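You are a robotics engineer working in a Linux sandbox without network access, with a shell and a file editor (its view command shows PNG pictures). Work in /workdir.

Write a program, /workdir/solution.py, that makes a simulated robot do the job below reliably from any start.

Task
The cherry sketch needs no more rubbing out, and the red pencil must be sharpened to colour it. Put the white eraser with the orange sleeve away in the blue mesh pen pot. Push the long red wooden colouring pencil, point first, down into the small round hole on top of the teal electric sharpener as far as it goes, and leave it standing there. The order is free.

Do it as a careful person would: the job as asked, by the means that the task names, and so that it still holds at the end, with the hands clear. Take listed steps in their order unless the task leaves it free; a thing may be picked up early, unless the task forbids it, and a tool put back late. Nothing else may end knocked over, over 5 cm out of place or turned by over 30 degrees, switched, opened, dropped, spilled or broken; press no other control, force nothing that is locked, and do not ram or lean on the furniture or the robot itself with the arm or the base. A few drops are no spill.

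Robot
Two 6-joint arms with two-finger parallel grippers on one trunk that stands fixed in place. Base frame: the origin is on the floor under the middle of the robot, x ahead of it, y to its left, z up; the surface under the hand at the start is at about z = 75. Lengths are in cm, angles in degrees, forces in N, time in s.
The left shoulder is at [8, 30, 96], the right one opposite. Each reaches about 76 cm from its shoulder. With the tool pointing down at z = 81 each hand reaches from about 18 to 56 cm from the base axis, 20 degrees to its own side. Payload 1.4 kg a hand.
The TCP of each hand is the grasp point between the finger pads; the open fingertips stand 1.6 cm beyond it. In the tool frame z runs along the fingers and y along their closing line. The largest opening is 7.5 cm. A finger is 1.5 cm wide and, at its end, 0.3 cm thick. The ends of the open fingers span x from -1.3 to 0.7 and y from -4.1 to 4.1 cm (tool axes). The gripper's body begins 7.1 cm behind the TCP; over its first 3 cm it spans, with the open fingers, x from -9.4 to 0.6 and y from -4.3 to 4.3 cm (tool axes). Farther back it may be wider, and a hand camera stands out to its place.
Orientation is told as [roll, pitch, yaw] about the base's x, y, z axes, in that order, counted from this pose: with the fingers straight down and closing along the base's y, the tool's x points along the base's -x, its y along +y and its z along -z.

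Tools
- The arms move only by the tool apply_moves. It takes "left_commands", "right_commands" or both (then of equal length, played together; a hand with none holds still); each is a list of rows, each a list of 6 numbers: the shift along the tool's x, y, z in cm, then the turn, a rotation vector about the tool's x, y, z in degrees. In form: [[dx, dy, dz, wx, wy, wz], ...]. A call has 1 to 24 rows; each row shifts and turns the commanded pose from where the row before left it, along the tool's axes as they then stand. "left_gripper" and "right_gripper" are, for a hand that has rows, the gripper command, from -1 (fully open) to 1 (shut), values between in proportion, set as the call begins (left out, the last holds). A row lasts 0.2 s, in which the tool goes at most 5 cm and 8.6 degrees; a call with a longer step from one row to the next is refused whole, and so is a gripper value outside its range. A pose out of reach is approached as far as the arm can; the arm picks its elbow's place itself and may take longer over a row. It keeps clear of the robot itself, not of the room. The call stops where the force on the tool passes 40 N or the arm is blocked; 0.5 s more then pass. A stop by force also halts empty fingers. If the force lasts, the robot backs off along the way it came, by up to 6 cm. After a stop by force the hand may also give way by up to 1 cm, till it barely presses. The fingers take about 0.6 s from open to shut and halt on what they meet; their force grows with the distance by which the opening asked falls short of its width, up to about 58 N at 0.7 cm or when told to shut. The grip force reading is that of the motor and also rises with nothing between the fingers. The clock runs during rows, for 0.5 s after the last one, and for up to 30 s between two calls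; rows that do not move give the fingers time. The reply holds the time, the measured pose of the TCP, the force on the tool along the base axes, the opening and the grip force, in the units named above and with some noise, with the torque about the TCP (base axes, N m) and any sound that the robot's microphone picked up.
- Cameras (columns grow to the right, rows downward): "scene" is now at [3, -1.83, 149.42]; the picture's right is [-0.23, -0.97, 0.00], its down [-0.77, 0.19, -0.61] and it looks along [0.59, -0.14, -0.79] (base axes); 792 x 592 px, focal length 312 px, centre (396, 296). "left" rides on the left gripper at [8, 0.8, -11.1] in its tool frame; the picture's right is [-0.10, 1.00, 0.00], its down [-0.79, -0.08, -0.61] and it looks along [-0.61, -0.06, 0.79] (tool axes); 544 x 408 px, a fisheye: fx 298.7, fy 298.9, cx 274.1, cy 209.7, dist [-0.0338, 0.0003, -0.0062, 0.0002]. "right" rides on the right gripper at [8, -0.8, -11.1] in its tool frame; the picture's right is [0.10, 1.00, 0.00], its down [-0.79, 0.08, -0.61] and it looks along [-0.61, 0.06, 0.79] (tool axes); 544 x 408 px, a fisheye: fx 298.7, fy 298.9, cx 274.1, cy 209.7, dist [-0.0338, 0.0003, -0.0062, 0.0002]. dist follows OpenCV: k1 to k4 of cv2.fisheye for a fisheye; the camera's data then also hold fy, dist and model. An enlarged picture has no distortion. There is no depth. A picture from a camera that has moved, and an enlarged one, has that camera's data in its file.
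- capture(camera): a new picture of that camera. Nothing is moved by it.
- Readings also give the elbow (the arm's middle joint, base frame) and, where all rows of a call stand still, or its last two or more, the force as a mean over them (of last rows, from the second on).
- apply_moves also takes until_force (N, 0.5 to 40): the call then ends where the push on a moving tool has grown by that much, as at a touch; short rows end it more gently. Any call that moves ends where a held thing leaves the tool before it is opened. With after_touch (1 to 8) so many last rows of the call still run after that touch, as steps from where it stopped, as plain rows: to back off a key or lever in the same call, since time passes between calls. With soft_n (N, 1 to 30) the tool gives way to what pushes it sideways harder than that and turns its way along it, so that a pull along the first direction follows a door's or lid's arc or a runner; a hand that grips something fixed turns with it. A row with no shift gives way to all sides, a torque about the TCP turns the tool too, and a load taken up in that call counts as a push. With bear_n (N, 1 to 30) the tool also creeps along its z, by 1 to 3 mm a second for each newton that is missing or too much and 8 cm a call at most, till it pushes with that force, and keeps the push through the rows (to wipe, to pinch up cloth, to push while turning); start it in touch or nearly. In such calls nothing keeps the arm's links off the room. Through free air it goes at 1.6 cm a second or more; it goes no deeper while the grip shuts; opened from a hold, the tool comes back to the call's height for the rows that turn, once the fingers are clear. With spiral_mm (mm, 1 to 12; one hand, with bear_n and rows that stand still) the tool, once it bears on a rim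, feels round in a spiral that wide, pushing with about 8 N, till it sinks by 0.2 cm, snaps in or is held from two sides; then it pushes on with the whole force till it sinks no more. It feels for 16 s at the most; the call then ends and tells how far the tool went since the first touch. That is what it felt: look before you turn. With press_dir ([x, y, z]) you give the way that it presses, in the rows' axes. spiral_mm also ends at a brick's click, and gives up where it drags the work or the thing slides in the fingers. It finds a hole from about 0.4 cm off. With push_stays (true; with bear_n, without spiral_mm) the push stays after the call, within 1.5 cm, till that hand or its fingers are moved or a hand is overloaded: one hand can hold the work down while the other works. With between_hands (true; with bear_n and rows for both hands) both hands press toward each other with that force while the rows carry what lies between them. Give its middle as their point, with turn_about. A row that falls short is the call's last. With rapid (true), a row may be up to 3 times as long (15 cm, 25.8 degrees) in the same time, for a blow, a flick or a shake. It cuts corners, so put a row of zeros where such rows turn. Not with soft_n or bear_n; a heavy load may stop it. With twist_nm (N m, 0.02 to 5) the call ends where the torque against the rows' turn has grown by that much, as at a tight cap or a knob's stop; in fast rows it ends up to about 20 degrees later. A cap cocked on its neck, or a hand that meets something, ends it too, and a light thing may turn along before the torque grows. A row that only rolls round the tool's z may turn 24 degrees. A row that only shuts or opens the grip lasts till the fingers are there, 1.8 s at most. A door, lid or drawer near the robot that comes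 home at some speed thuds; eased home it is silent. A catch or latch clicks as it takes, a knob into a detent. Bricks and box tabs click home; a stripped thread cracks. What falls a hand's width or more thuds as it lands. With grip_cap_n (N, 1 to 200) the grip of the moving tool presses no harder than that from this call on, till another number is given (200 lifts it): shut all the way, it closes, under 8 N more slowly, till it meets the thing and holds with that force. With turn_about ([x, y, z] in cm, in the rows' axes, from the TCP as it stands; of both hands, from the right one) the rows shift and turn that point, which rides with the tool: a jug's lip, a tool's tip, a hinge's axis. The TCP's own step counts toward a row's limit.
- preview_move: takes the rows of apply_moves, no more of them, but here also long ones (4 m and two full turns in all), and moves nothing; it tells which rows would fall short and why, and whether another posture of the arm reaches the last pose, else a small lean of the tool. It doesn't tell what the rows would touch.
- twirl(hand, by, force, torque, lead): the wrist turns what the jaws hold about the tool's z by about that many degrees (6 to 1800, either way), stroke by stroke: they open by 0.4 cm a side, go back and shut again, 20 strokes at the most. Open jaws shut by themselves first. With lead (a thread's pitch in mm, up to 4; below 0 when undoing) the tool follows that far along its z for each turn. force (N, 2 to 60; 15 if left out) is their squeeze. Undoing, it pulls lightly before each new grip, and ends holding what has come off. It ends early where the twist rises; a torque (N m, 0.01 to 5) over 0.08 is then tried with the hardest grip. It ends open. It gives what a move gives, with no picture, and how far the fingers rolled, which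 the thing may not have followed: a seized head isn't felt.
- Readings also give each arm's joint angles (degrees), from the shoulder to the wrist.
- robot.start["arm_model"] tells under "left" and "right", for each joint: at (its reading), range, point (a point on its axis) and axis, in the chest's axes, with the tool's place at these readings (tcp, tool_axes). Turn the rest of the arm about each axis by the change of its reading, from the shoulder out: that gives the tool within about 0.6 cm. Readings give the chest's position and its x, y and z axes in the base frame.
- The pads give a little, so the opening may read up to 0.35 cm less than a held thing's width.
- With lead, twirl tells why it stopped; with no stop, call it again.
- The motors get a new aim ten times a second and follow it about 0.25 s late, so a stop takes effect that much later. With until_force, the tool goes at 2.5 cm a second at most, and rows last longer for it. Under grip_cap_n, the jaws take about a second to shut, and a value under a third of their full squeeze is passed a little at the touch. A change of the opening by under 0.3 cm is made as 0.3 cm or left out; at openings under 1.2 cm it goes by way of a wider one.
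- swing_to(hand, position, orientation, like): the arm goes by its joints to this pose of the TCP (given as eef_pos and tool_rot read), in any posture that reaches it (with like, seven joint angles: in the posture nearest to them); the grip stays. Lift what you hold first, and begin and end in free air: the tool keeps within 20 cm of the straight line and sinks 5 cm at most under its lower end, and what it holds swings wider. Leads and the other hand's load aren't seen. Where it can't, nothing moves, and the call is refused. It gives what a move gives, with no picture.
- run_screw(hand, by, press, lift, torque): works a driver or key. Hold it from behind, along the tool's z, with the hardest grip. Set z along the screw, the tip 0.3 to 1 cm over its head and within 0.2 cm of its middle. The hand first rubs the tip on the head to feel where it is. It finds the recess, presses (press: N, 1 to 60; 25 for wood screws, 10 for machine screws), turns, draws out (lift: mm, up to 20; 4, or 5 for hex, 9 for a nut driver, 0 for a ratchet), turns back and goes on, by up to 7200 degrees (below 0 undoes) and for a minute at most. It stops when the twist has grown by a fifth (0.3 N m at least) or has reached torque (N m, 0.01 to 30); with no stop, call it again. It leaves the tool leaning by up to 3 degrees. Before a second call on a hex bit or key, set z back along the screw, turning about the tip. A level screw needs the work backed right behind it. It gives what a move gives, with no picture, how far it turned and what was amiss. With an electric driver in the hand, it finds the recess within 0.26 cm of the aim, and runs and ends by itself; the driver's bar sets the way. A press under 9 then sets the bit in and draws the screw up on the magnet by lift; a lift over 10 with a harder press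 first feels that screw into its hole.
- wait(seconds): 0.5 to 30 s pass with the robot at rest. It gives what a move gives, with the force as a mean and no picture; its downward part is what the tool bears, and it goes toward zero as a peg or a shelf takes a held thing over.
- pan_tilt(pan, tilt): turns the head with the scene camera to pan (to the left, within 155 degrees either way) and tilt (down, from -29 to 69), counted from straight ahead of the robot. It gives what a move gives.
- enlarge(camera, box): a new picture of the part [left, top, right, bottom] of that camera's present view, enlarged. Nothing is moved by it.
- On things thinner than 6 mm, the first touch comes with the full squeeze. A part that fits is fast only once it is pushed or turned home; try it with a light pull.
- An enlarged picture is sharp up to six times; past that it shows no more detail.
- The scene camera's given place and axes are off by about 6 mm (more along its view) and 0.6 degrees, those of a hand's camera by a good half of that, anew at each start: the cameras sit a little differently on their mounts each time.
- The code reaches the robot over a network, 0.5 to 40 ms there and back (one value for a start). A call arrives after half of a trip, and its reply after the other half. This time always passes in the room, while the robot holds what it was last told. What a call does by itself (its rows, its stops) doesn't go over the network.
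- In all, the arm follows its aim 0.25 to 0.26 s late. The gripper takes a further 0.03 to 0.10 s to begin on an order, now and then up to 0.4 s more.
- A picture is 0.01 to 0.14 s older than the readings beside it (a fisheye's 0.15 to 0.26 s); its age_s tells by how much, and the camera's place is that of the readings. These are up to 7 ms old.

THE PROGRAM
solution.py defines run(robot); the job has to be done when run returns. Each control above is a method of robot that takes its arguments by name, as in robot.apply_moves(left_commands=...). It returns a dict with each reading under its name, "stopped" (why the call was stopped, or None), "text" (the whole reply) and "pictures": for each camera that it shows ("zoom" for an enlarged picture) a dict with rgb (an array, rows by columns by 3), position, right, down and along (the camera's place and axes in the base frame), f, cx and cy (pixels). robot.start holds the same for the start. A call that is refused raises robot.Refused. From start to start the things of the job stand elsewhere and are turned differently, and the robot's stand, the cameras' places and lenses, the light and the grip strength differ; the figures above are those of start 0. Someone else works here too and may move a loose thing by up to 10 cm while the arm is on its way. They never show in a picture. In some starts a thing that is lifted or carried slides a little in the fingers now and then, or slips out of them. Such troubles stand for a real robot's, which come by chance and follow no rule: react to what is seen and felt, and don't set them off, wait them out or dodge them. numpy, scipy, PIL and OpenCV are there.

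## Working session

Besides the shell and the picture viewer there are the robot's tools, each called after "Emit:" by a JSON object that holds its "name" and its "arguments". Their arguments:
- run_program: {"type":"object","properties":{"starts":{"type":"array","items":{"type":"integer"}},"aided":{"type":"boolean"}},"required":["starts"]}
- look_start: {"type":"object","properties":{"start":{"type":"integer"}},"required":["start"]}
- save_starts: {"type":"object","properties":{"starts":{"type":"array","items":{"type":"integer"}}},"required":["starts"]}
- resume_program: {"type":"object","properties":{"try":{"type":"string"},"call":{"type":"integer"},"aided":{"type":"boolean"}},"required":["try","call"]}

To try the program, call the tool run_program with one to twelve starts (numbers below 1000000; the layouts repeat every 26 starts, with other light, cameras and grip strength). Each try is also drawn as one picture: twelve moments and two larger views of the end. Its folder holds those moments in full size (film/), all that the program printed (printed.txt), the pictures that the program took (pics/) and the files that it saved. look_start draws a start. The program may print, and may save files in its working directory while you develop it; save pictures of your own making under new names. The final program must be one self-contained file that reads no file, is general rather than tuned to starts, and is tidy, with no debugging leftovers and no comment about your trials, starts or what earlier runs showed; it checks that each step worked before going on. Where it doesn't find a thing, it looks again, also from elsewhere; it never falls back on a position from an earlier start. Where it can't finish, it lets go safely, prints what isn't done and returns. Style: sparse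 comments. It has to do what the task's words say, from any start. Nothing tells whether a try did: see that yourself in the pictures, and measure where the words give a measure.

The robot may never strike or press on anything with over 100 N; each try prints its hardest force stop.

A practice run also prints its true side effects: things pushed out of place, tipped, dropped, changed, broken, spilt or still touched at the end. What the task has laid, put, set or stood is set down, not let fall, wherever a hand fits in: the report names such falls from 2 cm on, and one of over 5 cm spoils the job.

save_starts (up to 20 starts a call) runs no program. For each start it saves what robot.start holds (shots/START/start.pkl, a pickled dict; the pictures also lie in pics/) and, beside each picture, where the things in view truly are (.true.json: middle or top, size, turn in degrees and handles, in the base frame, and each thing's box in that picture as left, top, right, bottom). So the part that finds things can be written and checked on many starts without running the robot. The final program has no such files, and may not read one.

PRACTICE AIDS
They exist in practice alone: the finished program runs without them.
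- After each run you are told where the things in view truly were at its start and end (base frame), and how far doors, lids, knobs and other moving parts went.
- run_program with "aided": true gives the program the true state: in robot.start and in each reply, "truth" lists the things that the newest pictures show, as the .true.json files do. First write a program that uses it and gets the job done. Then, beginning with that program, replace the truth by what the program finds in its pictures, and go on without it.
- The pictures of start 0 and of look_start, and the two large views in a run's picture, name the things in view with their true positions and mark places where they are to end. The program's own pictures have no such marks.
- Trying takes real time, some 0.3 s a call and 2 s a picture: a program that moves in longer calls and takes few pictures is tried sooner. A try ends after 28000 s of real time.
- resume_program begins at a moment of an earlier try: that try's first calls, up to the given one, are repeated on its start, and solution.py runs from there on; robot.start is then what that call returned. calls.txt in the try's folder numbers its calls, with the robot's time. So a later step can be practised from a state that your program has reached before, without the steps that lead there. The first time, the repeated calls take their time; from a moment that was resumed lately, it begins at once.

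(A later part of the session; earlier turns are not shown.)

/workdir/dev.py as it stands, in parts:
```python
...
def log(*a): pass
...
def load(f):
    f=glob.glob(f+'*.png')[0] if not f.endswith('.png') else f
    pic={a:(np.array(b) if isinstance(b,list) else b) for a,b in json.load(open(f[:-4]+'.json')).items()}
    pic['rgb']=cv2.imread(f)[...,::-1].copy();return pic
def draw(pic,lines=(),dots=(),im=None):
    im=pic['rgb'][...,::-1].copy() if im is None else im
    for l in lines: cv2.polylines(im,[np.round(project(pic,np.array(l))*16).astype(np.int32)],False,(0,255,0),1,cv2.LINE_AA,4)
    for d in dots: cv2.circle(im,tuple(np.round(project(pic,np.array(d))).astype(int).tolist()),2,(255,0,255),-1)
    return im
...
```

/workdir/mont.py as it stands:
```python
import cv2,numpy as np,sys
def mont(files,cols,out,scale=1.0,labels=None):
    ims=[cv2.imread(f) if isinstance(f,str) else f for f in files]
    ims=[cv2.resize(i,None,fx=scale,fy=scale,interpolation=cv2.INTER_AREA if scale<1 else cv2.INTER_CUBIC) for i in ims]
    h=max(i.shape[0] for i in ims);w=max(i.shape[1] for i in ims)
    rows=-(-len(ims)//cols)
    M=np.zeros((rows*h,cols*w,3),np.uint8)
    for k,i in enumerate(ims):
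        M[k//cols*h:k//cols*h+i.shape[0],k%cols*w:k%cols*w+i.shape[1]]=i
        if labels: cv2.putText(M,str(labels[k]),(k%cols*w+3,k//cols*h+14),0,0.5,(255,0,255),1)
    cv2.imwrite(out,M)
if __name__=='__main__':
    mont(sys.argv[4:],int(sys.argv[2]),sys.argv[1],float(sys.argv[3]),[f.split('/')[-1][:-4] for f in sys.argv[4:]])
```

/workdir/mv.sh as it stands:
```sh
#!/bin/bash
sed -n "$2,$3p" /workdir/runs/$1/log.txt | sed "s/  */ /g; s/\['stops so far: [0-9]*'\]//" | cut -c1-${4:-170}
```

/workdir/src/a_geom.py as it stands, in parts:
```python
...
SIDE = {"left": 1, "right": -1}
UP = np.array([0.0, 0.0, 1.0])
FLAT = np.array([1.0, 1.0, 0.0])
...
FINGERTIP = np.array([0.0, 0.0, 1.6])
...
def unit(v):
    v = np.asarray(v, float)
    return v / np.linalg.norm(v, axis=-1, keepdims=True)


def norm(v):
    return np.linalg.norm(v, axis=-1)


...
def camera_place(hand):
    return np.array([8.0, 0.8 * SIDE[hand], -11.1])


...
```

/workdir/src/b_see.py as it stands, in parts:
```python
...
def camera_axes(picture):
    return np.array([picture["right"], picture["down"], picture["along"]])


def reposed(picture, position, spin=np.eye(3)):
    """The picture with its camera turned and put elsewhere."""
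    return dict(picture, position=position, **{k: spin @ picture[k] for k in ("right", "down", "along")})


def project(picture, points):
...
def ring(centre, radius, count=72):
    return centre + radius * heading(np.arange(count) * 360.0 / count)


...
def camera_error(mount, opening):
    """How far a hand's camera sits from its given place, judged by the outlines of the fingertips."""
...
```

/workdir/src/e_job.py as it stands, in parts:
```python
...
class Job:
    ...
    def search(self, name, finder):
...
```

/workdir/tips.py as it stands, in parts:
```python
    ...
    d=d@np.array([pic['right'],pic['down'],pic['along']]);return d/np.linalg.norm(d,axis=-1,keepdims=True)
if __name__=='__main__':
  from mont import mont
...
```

```bash
cd /workdir && ./mv.sh 031_start5009 126 141 230; echo; ./mv.sh 031_start5009 200 214 230; echo;  ./mv.sh 031_start5009 349 366 230; ls runs/031_start5009/pics | head -60 | tr '\n' ' '
```

```text
 mv r 178.90 at [54.75 -23.57 89.54] err [0.08 -0.01 -0.05] 0.50 F [3.4, 0.7, 1.0] w 1.78 true [54.2, -23.2, 89.5] -172.0 17 inhand [ 0.3 0.46 -1.34]
 held eraser [0.00 0.00 0.00]
pot [54.92 -23.52 84.85] [52.99 -22.13 84.13] 1.30 [54.67 -23.56 83.37] 20.00
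 mv r 181.60 at [52.70 -22.25 88.20] err [-0.04 -0.08 -0.67] 0.90 F [5.8, 0.5, -0.3] w 1.78 true [52.3, -21.9, 88.2] -171.0 17 inhand [ 0.15 0.41 -1.32]
pot [52.99 -22.13 84.13] [52.96 -22.06 83.98] 1.26 [52.74 -22.17 82.65] 20.00
 mv r 183.80 at [52.70 -22.25 87.63] err [-0.06 -0.23 -0.24] 0.50 F [2.9, -0.5, 0.2] w 1.78 true [52.3, -21.9, 87.6] -171.0 17 inhand [ 0.16 0.41 -1.29]
 mv r 184.90 at [52.74 -22.12 87.14] err [-0.03 -0.20 0.27] 0.20 F [0.4, -1.6, 0.4] w 1.78 true [52.3, -21.8, 87.2] -171.0 16 inhand [ 0.17 0.39 -1.39]
 mv r 186.00 at [52.81 -21.96 86.53] err [0.06 -0.05 0.66] 0.40 F [0.2, 0.0, 1.9] w 1.78 true [52.4, -21.6, 86.6] -171.0 16 inhand [ 0.13 0.43 -1.39]
 mv r 187.10 at [52.86 -21.98 85.45] err [0.17 0.03 0.58] 0.40 F [0.3, -0.1, 1.0] w 1.78 true [52.5, -21.6, 85.5] -171.0 16 inhand [ 0.09 0.44 -1.35]
 mv r 188.20 at [52.79 -22.02 84.78] err [0.20 0.08 0.91] 0.50 F [2.8, 0.2, 4.4] w 1.78 true [52.4, -21.6, 84.8] -171.0 16 inhand [ 0.12 0.48 -1.33]
 mv r 189.30 at [53.04 -21.96 84.71] err [0.51 0.19 1.84] 1.20 F [2.8, 1.6, 6.8] w 1.78 true [52.7, -21.5, 84.8] -171.0 15 inhand [ 0.04 0.51 -1.38]
 mv r 190.40 at [53.20 -22.01 84.65] err [0.89 0.24 2.78] 2.50 F [1.6, 0.6, 9.0] w 1.78 true [52.9, -21.5, 84.8] -171.0 14 inhand [-0.03 0.55 -1.42]
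TRUE pen pot [53.40 -21.40 79.90] 0 moved 0.6 193.00 [52.11 -22.23 88.82]
 mv r 193.00 at [52.11 -22.23 88.82] err [-0.20 0.02 -1.05] 1.30 F [0.5, 0.5, -2.2] w 1.78 true [51.6, -21.7, 88.7] -171.0 18 inhand [ 0.26 0.61 -1.22]
TROUBLE the hand met the pen pot
 mv r 196.60 at [49.78 2.56 81.23] err [0.17 -0.05 0.55] 0.60 F [-1.6, -1.8, 1.9] w 1.78 true [49.2, 3.9, 81.9] -137.0 3 inhand [-0.98 1.36 -1.45]

 mv r 277.20 at [53.68 -21.79 89.43] err [-0.10 0.31 -0.02] 0.50 F [3.2, 0.1, 0.8] w 1.78 true [53.4, -21.2, 89.2] -170.0 11 inhand [ 0.14 0.63 -1.07]
 held eraser [0.00 0.00 0.00]
pot [54.22 -22.02 84.86] [52.80 -21.98 83.89] 1.33 [53.78 -22.10 82.72] 20.00
 mv r 279.40 at [52.15 -21.98 87.89] err [-0.21 0.08 -0.58] 1.10 F [9.4, 0.3, -0.3] w 1.78 true [51.9, -21.5, 87.7] -170.0 12 inhand [ 0.12 0.52 -1.1 ]
pot [52.80 -21.98 83.89] [52.63 -21.96 83.92] 1.32 [52.36 -22.06 81.75] 20.00
 mv r 281.50 at [52.33 -21.99 87.44] err [-0.06 0.13 -0.03] 0.60 F [2.4, 2.0, 0.2] w 1.78 true [52.1, -21.4, 87.3] -170.0 12 inhand [ 0.06 0.62 -1.13]
 mv r 282.60 at [52.27 -22.03 86.76] err [-0.02 0.12 0.29] 0.50 F [1.1, -0.5, 0.6] w 1.78 true [52.1, -21.4, 86.6] -170.0 11 inhand [ 0.01 0.65 -1.09]
 mv r 283.70 at [52.34 -22.02 86.11] err [0.11 0.14 0.64] 0.70 F [-0.2, 0.4, 1.4] w 1.78 true [52.1, -21.4, 86.0] -170.0 11 inhand [ 0.06 0.65 -1.17]
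 mv r 284.90 at [52.21 -22.03 85.10] err [0.08 0.15 0.63] 0.60 F [1.0, 0.4, 3.2] w 1.78 true [52.0, -21.5, 85.0] -170.0 11 inhand [ 0.04 0.56 -1.17]
 mv r 286.00 at [52.32 -21.99 85.03] err [0.21 0.19 1.56] 1.00 F [1.4, 0.9, 6.1] w 1.78 true [52.2, -21.4, 85.0] -170.0 10 inhand [-0.07 0.6 -1.2 ]
 mv r 287.10 at [52.49 -21.98 84.99] err [0.47 0.24 2.52] 2.20 F [1.2, 0.2, 9.8] w 1.78 true [52.4, -21.4, 85.0] -170.0 9 inhand [-0.11 0.59 -1.23]
TRUE pen pot [53.10 -21.40 79.90] 0 moved 0.4 289.60 [51.78 -22.04 89.41]
 mv r 289.60 at [51.78 -22.04 89.41] err [-0.24 0.18 -1.06] 1.40 F [0.1, 0.6, -2.4] w 1.78 true [51.5, -21.6, 89.2] -170.0 13 inhand [ 0.16 0.48 -1.09]
TROUBLE the hand met the pen pot
 mv r 293.40 at [47.62 2.69 81.47] err [-0.01 0.06 0.76] 0.80 F [-0.8, -1.0, 1.7] w 1.78 true [47.2, 4.2, 81.8] -137.0 2 inhand [-0.92 1.37 -1.13]

 mv r 463.70 at [52.71 -22.18 89.47] err [-0.13 0.16 0.21] 0.50 F [0.4, 1.3, 0.5] w 1.78 true [52.9, -21.5, 89.3] -171.0 3 inhand [-0.26 0.63 -0.96]
 held eraser [0.00 0.00 0.00]
pot [53.28 -22.26 84.85] [52.02 -21.83 83.98] 1.33 [52.84 -22.34 82.71] 20.00
 mv r 466.00 at [51.35 -22.10 87.72] err [-0.23 -0.19 -0.67] 1.20 F [5.0, -0.3, -0.9] w 1.78 true [51.6, -21.7, 87.5] -171.0 4 inhand [-0.25 0.35 -0.92]
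 mv r 466.90 at [51.46 -21.84 88.22] err [-0.36 -0.12 -0.84] 1.20 F [-1.5, -1.3, -1.8] w 1.78 true [51.7, -21.4, 88.0] -171.0 4 inhand [-0.25 0.39 -0.92]
pot [52.02 -21.83 83.98] [52.08 -21.61 84.01] 1.32 [51.58 -21.91 81.84] 20.00
 mv r 468.70 at [51.96 -21.69 88.31] err [-0.03 -0.12 0.25] 0.40 F [1.3, -0.5, 1.4] w 1.78 true [52.2, -21.2, 88.2] -171.0 3 inhand [-0.29 0.44 -1.01]
 mv r 469.80 at [51.58 -21.68 87.26] err [-0.19 -0.12 0.20] 0.40 F [1.6, -0.8, 1.7] w 1.78 true [51.8, -21.2, 87.1] -171.0 3 inhand [-0.25 0.43 -0.97]
 mv r 470.90 at [51.71 -21.65 86.81] err [-0.10 -0.08 0.75] 0.60 F [0.2, -0.4, 2.8] w 1.78 true [52.0, -21.2, 86.7] -171.0 3 inhand [-0.33 0.39 -1. ]
 mv r 472.00 at [51.58 -21.64 85.62] err [-0.18 -0.05 0.56] 0.50 F [0.5, -0.7, 1.8] w 1.78 true [51.9, -21.1, 85.5] -171.0 3 inhand [-0.37 0.47 -0.97]
 mv r 473.20 at [51.77 -21.60 84.67] err [-0.03 0.02 0.61] 0.50 F [0.5, 0.5, 2.6] w 1.78 true [52.0, -21.1, 84.6] -171.0 3 inhand [-0.3 0.45 -1.05]
 mv r 474.30 at [51.68 -21.65 83.69] err [-0.02 0.03 0.63] 0.50 F [1.2, -0.1, 1.3] w 1.78 true [52.0, -21.1, 83.6] -171.0 3 inhand [-0.38 0.48 -1. ]
 mv r 475.40 at [51.59 -21.66 82.71] err [-0.09 0.04 0.65] 0.50 F [0.5, -1.0, 1.8] w 1.78 true [51.9, -21.1, 82.6] -171.0 3 inhand [-0.37 0.5 -0.98]
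 mv r 476.50 at [51.82 -21.64 82.04] err [0.11 0.08 0.82] 0.90 F [0.1, -0.9, 1.5] w 1.78 true [52.1, -21.1, 82.0] -171.0 2 inhand [-0.36 0.48 -1.06]
TRUE pen pot [52.40 -20.80 79.90] 0 moved 0.6 478.00 [51.81 -21.63 82.03]
TRUE eraser [52.10 -21.00 76.00] 0 moved 6.0 478.00 [51.81 -21.63 82.03]
 mv r 478.00 at [51.81 -21.63 82.03] err [0.10 0.09 0.81] 0.90 F [-0.7, 0.4, 2.4] w 2.77 
 mv r 480.50 at [51.37 -21.82 89.45] err [-0.34 -0.10 -0.75] 1.00 F [5.3, 0.8, -1.2] w 2.77 
000_left.json 000_left.png 000_right.json 000_right.png 000_scene.json 000_scene.png 007_scene.json 007_scene.png 008_zoom.json 008_zoom.png 009_zoom.json 009_zoom.png 010_zoom.json 010_zoom.png 013_zoom.json 013_zoom.png 014_right.json 014_right.png 015_zoom.json 015_zoom.png 018_zoom.json 018_zoom.png 019_right.json 019_right.png 020_zoom.json 020_zoom.png 023_right.json 023_right.png 024_zoom.json 024_zoom.png 040_right.json 040_right.png 041_zoom.json 041_zoom.png 074_zoom.json 074_zoom.png 075_zoom.json 075_zoom.png 076_zoom.json 076_zoom.png 080_zoom.json 080_zoom.png 081_right.json 081_right.png 082_zoom.json 082_zoom.png 086_zoom.json 086_zoom.png 087_zoom.json 087_zoom.png 088_zoom.json 088_zoom.png 093_zoom.json 093_zoom.png 094_right.json 094_right.png 095_zoom.json 095_zoom.png 099_zoom.json 099_zoom.png 
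```

```bash
cd /workdir && sed -n 120,140p runs/031_start5009/calls.txt | cut -c1-100; ls runs/031_start5009/pics/*.png | xargs -n1 basename | tr '\n' ' '; cat dev.py
```

```text
120 188.2 s apply_moves
121 189.3 s apply_moves
122 190.4 s apply_moves
123 193.0 s apply_moves
124 196.6 s apply_moves
125 197.9 s apply_moves
126 199.2 s apply_moves
127 200.3 s apply_moves
128 201.5 s apply_moves
129 202.6 s apply_moves
130 203.7 s apply_moves
131 204.8 s apply_moves
132 205.9 s apply_moves
133 207.0 s apply_moves
134 208.0 s apply_moves
135 209.5 s apply_moves
136 211.8 s apply_moves
137 213.5 s apply_moves
138 217.5 s apply_moves
139 217.5 s enlarge
140 219.0 s enlarge
000_left.png 000_right.png 000_scene.png 007_scene.png 008_zoom.png 009_zoom.png 010_zoom.png 013_zoom.png 014_right.png 015_zoom.png 018_zoom.png 019_right.png 020_zoom.png 023_right.png 024_zoom.png 040_right.png 041_zoom.png 074_zoom.png 075_zoom.png 076_zoom.png 080_zoom.png 081_right.png 082_zoom.png 086_zoom.png 087_zoom.png 088_zoom.png 093_zoom.png 094_right.png 095_zoom.png 099_zoom.png 100_right.png 101_zoom.png 104_right.png 105_zoom.png 120_right.png 121_zoom.png 135_zoom.png 136_right.png 138_right.png 165_zoom.png 166_zoom.png 168_zoom.png 171_zoom.png 172_right.png 173_zoom.png 176_zoom.png 177_right.png 178_zoom.png 180_right.png 181_zoom.png 194_right.png 195_zoom.png 210_zoom.png 211_right.png 213_right.png 237_zoom.png 238_zoom.png 239_zoom.png 243_zoom.png 244_right.png 246_zoom.png 249_zoom.png 250_right.png 251_zoom.png 253_right.png 254_zoom.png 267_right.png 268_zoom.png 283_zoom.png 284_right.png 286_right.png 310_zoom.png 311_zoom.png 312_zoom.png 315_zoom.png 316_right.png 317_zoom.png 320_zoom.png 321_right.png 322_zoom.png 324_right.png 325_zoom.png 337_right.png 338_zoom.png 353_zoom.png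 354_right.png 357_right.png 371_zoom.png 372_zoom.png 373_zoom.png 374_zoom.png 375_zoom.png 378_zoom.png 379_right.png 382_zoom.png 383_right.png 385_right.png 397_right.png 412_left.png 414_left.png 424_zoom.png 425_zoom.png 427_zoom.png 428_zoom.png 443_zoom.png 444_zoom.png 446_zoom.png 447_zoom.png 448_zoom.png 449_zoom.png 450_zoom.png 451_zoom.png import json,glob,time,os
def log(*a): pass
def trace(*a): pass
for _f in ('a_geom','b_see','c_rig','d_plan'): exec(compile(open(f'/workdir/src/{_f}.py').read(),f'/workdir/src/{_f}.py','exec'))
from mont import mont
np.set_printoptions(precision=2,suppress=True,linewidth=200)
def load(f):
    f=glob.glob(f+'*.png')[0] if not f.endswith('.png') else f
    pic={a:(np.array(b) if isinstance(b,list) else b) for a,b in json.load(open(f[:-4]+'.json')).items()}
    pic['rgb']=cv2.imread(f)[...,::-1].copy();return pic
def draw(pic,lines=(),dots=(),im=None):
    im=pic['rgb'][...,::-1].copy() if im is None else im
    for l in lines: cv2.polylines(im,[np.round(project(pic,np.array(l))*16).astype(np.int32)],False,(0,255,0),1,cv2.LINE_AA,4)
    for d in dots: cv2.circle(im,tuple(np.round(project(pic,np.array(d))).astype(int).tolist()),2,(255,0,255),-1)
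    return im
def boxlines(e):
    c=box_corners(e.centre,e.along,e.size);return [c[[0,1,3,2,0,4,5,7,6,4]],c[[1,5]],c[[3,7]],c[[2,6]]]
def shot_truth(s):
    T={}
    for c in ('left','right','scene'):
        for t in json.load(open(f'shots/{s}/pics/000_{c}.true.json'))['things']: T[t['name']]=t
    return T
```

```bash
cd /workdir && python3 - <<'E'
import cv2, numpy as np
d='runs/031_start5009/pics/'
ims=[]
for n in ('120_right','121_zoom','135_zoom','136_right','138_right','210_zoom'):
    im=cv2.imread(d+n+'.png'); h,w=im.shape[:2]; s=min(544/w,408/h); im=cv2.resize(im,None,fx=s,fy=s); c=np.zeros((408,544,3),np.uint8); c[:im.shape[0],:im.shape[1]]=im; cv2.putText(c,n,(5,20),0,0.6,(0,0,255),2); ims.append(c)
cv2.imwrite('v/a.png',np.vstack([np.hstack(ims[:3]),np.hstack(ims[3:])]))
E
./mv.sh 031_start5009 108 126 230
```

```text
 lower: off -1.55
grasp right 2.97 [50.11 2.12 76.68] 35.00 5.50 [0.00 0.00 1.45]
 mv r 156.50 at [50.06 2.00 75.13] err [0.21 0.23 1.04] 0.90 F [-2.2, -1.1, 4.2] w 5.55 
 mv r 158.20 at [49.73 1.79 77.04] err [-0.38 -0.33 -1.09] 1.00 F [-1.4, -1.3, -2.8] w 5.55 
 mv r 159.10 at [50.37 2.33 78.38] err [-0.12 -0.12 -0.84] 0.70 F [-0.4, 0.1, -1.9] w 5.55 
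 sight eraser [51.33 2.16 74.79]@179 0.88
 mv r 163.60 at [50.70 2.37 78.60] err [-0.20 0.08 -0.12] 0.30 F [-3.0, -1.5, 0.3] w 5.55 
 mv r 164.90 at [51.01 2.63 77.87] err [0.11 0.34 0.75] 0.70 F [-1.2, -0.6, 1.6] w 5.55 
 mv r 166.20 at [50.84 2.44 76.23] err [0.13 0.31 0.71] 0.90 F [-0.7, 1.1, 1.4] w 5.55 
 mv r 167.30 at [50.75 2.39 75.73] err [0.12 0.30 0.91] 0.90 F [-0.7, 0.3, 1.8] w 5.55 
 mv r 168.40 at [50.63 2.28 75.13] err [0.03 0.20 1.01] 0.60 F [-2.5, -0.2, 3.4] w 5.55 
 mv r 169.60 at [50.65 2.29 75.11] err [0.01 0.16 1.69] 0.60 F [-6.6, -4.4, 7.7] w 5.55 
 mv r 170.70 at [50.64 2.31 75.06] err [0.00 0.18 2.34] 0.80 F [-9.6, -6.3, 8.9] w 5.55 
 mv r 171.60 at [50.64 2.31 75.09] err [0.00 0.18 1.34] 0.80 F [-5.4, -2.6, 5.6] w 5.55 
 lower: off -0.04
TRUE eraser [50.20 3.90 75.60] 2 moved 0.3 173.30 [51.01 2.19 74.97]
 mv r 173.30 at [51.01 2.19 74.97] err [0.37 0.06 1.22] 1.50 F [-4.6, -2.9, 2.8] w 1.78 
 mv r 175.20 at [50.28 1.83 77.99] err [-0.36 -0.30 -1.26] 1.30 F [-0.3, 0.5, -2.5] w 1.78 true [49.4, 3.6, 78.5] 179.0 2 inhand [ 0.28 1.75 -2.16]
 mv r 178.90 at [54.75 -23.57 89.54] err [0.08 -0.01 -0.05] 0.50 F [3.4, 0.7, 1.0] w 1.78 true [54.2, -23.2, 89.5] -172.0 17 inhand [ 0.3 0.46 -1.34]
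```

View /workdir/v/a.png

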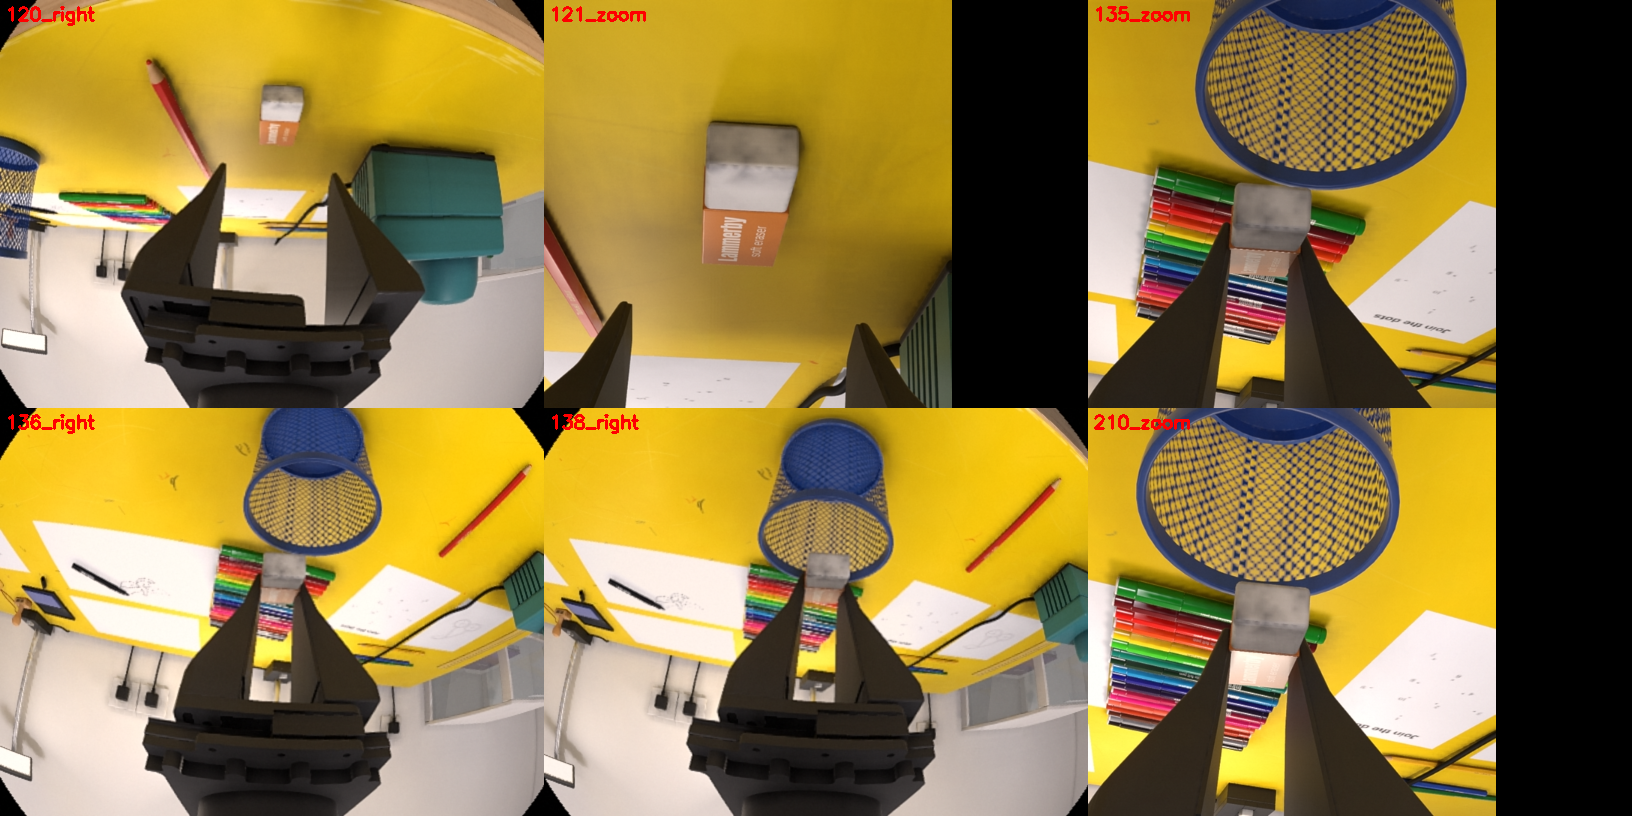

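```bash
cd /workdir && cat > t42.py <<'E'
from dev import *
import re,sys
def vec(s): return np.array([float(v) for v in re.findall(r'-?\d+\.?\d*',s)])
rows=[]
for d in sorted(glob.glob('runs/02[1236]_*')+glob.glob('runs/03*')):
    if not os.path.exists(d+'/log.txt'): continue
    L=open(d+'/log.txt').read().split('\n'); pot=None; lastmv=None
    for i,l in enumerate(L):
        if l.startswith('TRUE pen pot'): pot=vec(l[12:].split(']')[0])
        if l.startswith('     mv') and 'true' in l: lastmv=l
        if l.startswith('pot [') and 'None' not in l and lastmv:
            parts=re.findall(r'\[[^\]]*\]',l); est=vec(parts[1]); goal=vec(parts[2]); lean=float(l.split()[-1])
            at=vec(re.search(r'at (\[[^\]]*\])',lastmv).group(1)); tr=vec(re.search(r'true (\[[^\]]*\])',lastmv).group(1)); ih=vec(re.search(r'inhand (\[[^\]]*\])',lastmv).group(1))
            # picture taken at this pose
            best=None
            for f in glob.glob(d+'/pics/*_right.json')+glob.glob(d+'/pics/*_left.json'):
                if 'true' in f: continue
                j=json.load(open(f)); hand='left' if 'left' in os.path.basename(f) else 'right'
                A=np.array([j['right'],j['down'],j['along']]); s=SIDE[hand]
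                M=np.array([[-0.10*s,1,0],[-0.79,-0.08*s,-0.61],[-0.61,-0.06*s,0.79]]); u,_,vt=np.linalg.svd(A.T@M); r=u@vt
                p=np.array(j['position'])-r@camera_place(hand)
                if best is None or norm(p-at)<best[0]: best=(norm(p-at),f,r,hand)
            _,f,r,hand=best
            exp=tr-r@ih
            err=((est-exp)-(pot+[0,0,4.9]-tr))
            side=unit(r[:,0]*FLAT)
            nxt=[k for k in L[i+1:i+4] if k.startswith('pot [')]
            rows.append((d,f,err@side,err@np.cross(UP,side),err[2],lean,bool(nxt),at,exp,tr,pot,est,r))
            print(d[5:],os.path.basename(f)[:9],'toward cam %.2f across %.2f up %.2f lean %.0f'%rows[-1][2:6],'' if nxt else 'last', 'm%.2f'%best[0])
import pickle;pickle.dump(rows,open('v/poterr.pkl','wb'))
a=np.array([r[2:5] for r in rows if not r[6]]);print(a.mean(0),a.std(0))
E
python3 t42.py | grep -v "lean [0-9]*  m"
```

```text
021_start52 041_right toward cam 0.72 across 0.14 up 0.17 lean 20 last m0.03
021_start54 039_right toward cam 0.52 across -0.08 up 0.22 lean 20 last m0.07
021_start62 052_right toward cam 0.73 across 0.19 up 0.20 lean 20 last m0.11
021_start64 042_right toward cam 0.76 across -0.04 up 0.90 lean 15 last m0.11
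021_start66 041_right toward cam 0.56 across -0.03 up 0.41 lean 20 last m0.11
021_start67 046_right toward cam 0.71 across 0.10 up 0.33 lean 20 last m0.11
021_start81 043_right toward cam 0.72 across -0.09 up 0.10 lean 20 last m0.04
021_start98 059_right toward cam 0.80 across 0.39 up 1.03 lean 25 last m0.09
022_start1006 103_right toward cam 0.02 across -0.11 up 0.05 lean 30 last m0.10
022_start1007 060_right toward cam 0.93 across -0.03 up 0.15 lean 20 last m0.10
022_start1009 042_right toward cam 0.57 across 0.18 up 0.23 lean 20 last m0.10
022_start1010 049_right toward cam -0.10 across -0.14 up 0.36 lean 20 last m0.05
022_start1012 041_right toward cam 0.73 across 0.13 up 0.36 lean 20 last m0.14
022_start1013 042_right toward cam 0.73 across -0.19 up 0.28 lean 20 last m0.13
022_start1015 059_right toward cam 0.20 across -0.28 up 0.01 lean 25 last m0.13
022_start1018 041_right toward cam 0.31 across 0.02 up 0.25 lean 20 last m0.11
022_start1019 048_right toward cam 0.44 across 0.31 up 0.87 lean 25 last m0.07
022_start1022 040_right toward cam -0.21 across 0.08 up -0.09 lean 40 last m0.08
022_start1025 049_right toward cam 0.75 across 0.40 up -0.09 lean 30 last m0.07
022_start1030 046_right toward cam 0.86 across -0.46 up 0.03 lean 40 last m0.07
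023_start2005 079_right toward cam 0.86 across -0.09 up 0.11 lean 20 last m0.07
023_start2008 044_right toward cam 0.63 across -0.17 up -0.46 lean 20 last m0.05
023_start2011 043_right toward cam 0.38 across 0.10 up -0.12 lean 15 last m0.11
023_start2014 086_right toward cam 0.28 across -0.11 up 0.12 lean 20 last m0.09
023_start2017 082_right toward cam 0.21 across 0.19 up 0.19 lean 20 last m0.16
023_start2021 084_right toward cam 0.59 across -0.07 up 0.24 lean 20 last m0.07
026_start2995 045_right toward cam 0.74 across 0.28 up 0.72 lean 25 last m0.08
026_start3001 048_right toward cam 0.73 across 0.47 up -0.05 lean 30 last m0.07
026_start3003 070_right toward cam 0.80 across 0.58 up 0.34 lean 35 last m0.10
026_start3007 126_right toward cam 1.10 across -0.33 up -0.13 lean 20 last m0.07
031_start5000 043_right toward cam -0.16 across 0.18 up -0.50 lean 40 last m0.08
031_start5002 046_right toward cam 0.98 across -0.06 up 0.44 lean 20 last m0.09
031_start5009 138_right toward cam 1.37 across -0.18 up 0.38 lean 20 last m0.10
031_start5009 213_right toward cam 1.33 across -0.10 up 0.12 lean 20 last m0.10
031_start5009 286_right toward cam 1.30 across -0.15 up 0.18 lean 20 last m0.08
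031_start5009 357_right toward cam 0.84 across -0.11 up 0.16 lean 20 last m0.09
031_start5017 040_right toward cam 0.91 across -0.11 up 0.01 lean 20 last m0.06
031_start5033 044_right toward cam 0.87 across 0.13 up 0.22 lean 20 last m0.14
031_start5034 045_right toward cam 0.65 across -0.39 up 0.15 lean 40 last m0.05
031_start5048 049_left. toward cam 0.38 across -0.00 up -0.02 lean 50 last m0.04
031_start5065 046_right toward cam 1.13 across 0.25 up 1.01 lean 15 last m0.12
031_start5094 044_right toward cam 0.41 across 0.06 up 0.25 lean 20 last m0.09
031_start5095 046_right toward cam 0.78 across -0.08 up 0.05 lean 20 last m0.11
[0.65 0.02 0.21] [0.36 0.22 0.32]
```

```bash
cd /workdir && cat > t43.py <<'E'
from dev import *
import pickle
rows=pickle.load(open('v/poterr.pkl','rb'))
def mount_error(d,hand):
    pic=load(f'{d}/pics/000_{hand}.png'); A=camera_axes(pic); s=SIDE[hand]
    import pickle
    st=int(d.split('start')[1])
    M=np.array([[-0.10*s,1,0],[-0.79,-0.08*s,-0.61],[-0.61,-0.06*s,0.79]]); u,_,vt=np.linalg.svd(A.T@M); r=u@vt
    p=pic['position']-r@camera_place(hand)
    return camera_error(reposed(pic,r.T@(pic['position']-p),r.T),7.5)
if __name__=='__main__':
  ims=[]
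  for key in ('start5009/pics/138','start5065/pics/046','start5002/pics/046','start5000/pics/043','start1022/pics/040','start1007/pics/060'):
    d,f,_,_,_,lean,_,at,exp,tr,pot,est,r=[x for x in rows if key in x[1]][0]
    pic=load(f[:-5]+'.png'); hand='left' if 'left' in os.path.basename(f) else 'right'
    me=mount_error(d,hand); pic=reposed(pic,pic['position']+r@me)
    big=dict(pic,rgb=cv2.resize(pic['rgb'],None,fx=3,fy=3,interpolation=cv2.INTER_CUBIC),**{k:pic[k]*3 for k in('f','fy','cx','cy')})
    cl=lambda x:np.vstack([x,x[:1]])
    im=draw(big,[cl(ring(est,4.0)),cl(ring(est-UP*9.8,4.0))],[exp,at+r@FINGERTIP])
    c=project(big,est).astype(int); x0=int(np.clip(c[0]-300,0,1032)); y0=int(np.clip(c[1]-420,0,500))
    ims.append(im[y0:y0+720,x0:x0+600]); print(key,me)
  cv2.imwrite('v/a.png',np.vstack([np.hstack(ims[:3]),np.hstack(ims[3:])]))
E
python3 t43.py; python3 -c "
import json
for t in json.load(open('/workdir/shots/5009/pics/000_right.true.json'))['things'][:4]: print(t)"
```

```text
start5009/pics/138 [ 0.21 -0.23 -0.86]
start5065/pics/046 [-0.1   0.24  0.62]
start5002/pics/046 [ 0.37  0.28 -0.3 ]
start5000/pics/043 [ 0.06 -0.04 -0.21]
start1022/pics/040 [-0.29 -0.02  0.4 ]
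start1007/pics/060 [0.14 0.22 0.12]
{'name': 'eraser', 'centre': [65.4, -9.1, 75.6], 'size': [5.0, 2.1, 1.2], 'yaw': 92.0, 'tilt': 0, 'foot_top_z': [75.0, 76.2]}
{'name': 'pen pot', 'centre': [53.7, -21.7, 79.9], 'size': [8.0, 8.0, 9.8], 'yaw': 128.0, 'tilt': 0, 'foot_top_z': [75.0, 84.8], 'box': [305, 182, 377, 300]}
{'name': 'blunt colouring pencil', 'centre': [53.4, -2.0, 75.4], 'size': [0.8, 0.7, 17.1], 'yaw': -90.0, 'tilt': 90, 'foot_top_z': [75.0, 75.7], 'box': [441, 174, 503, 263]}
{'name': "sharpener's mouth", 'top': [56.5, 18.1, 83.0], 'size': [1.0, 1.0], 'yaw': -173.0}
```

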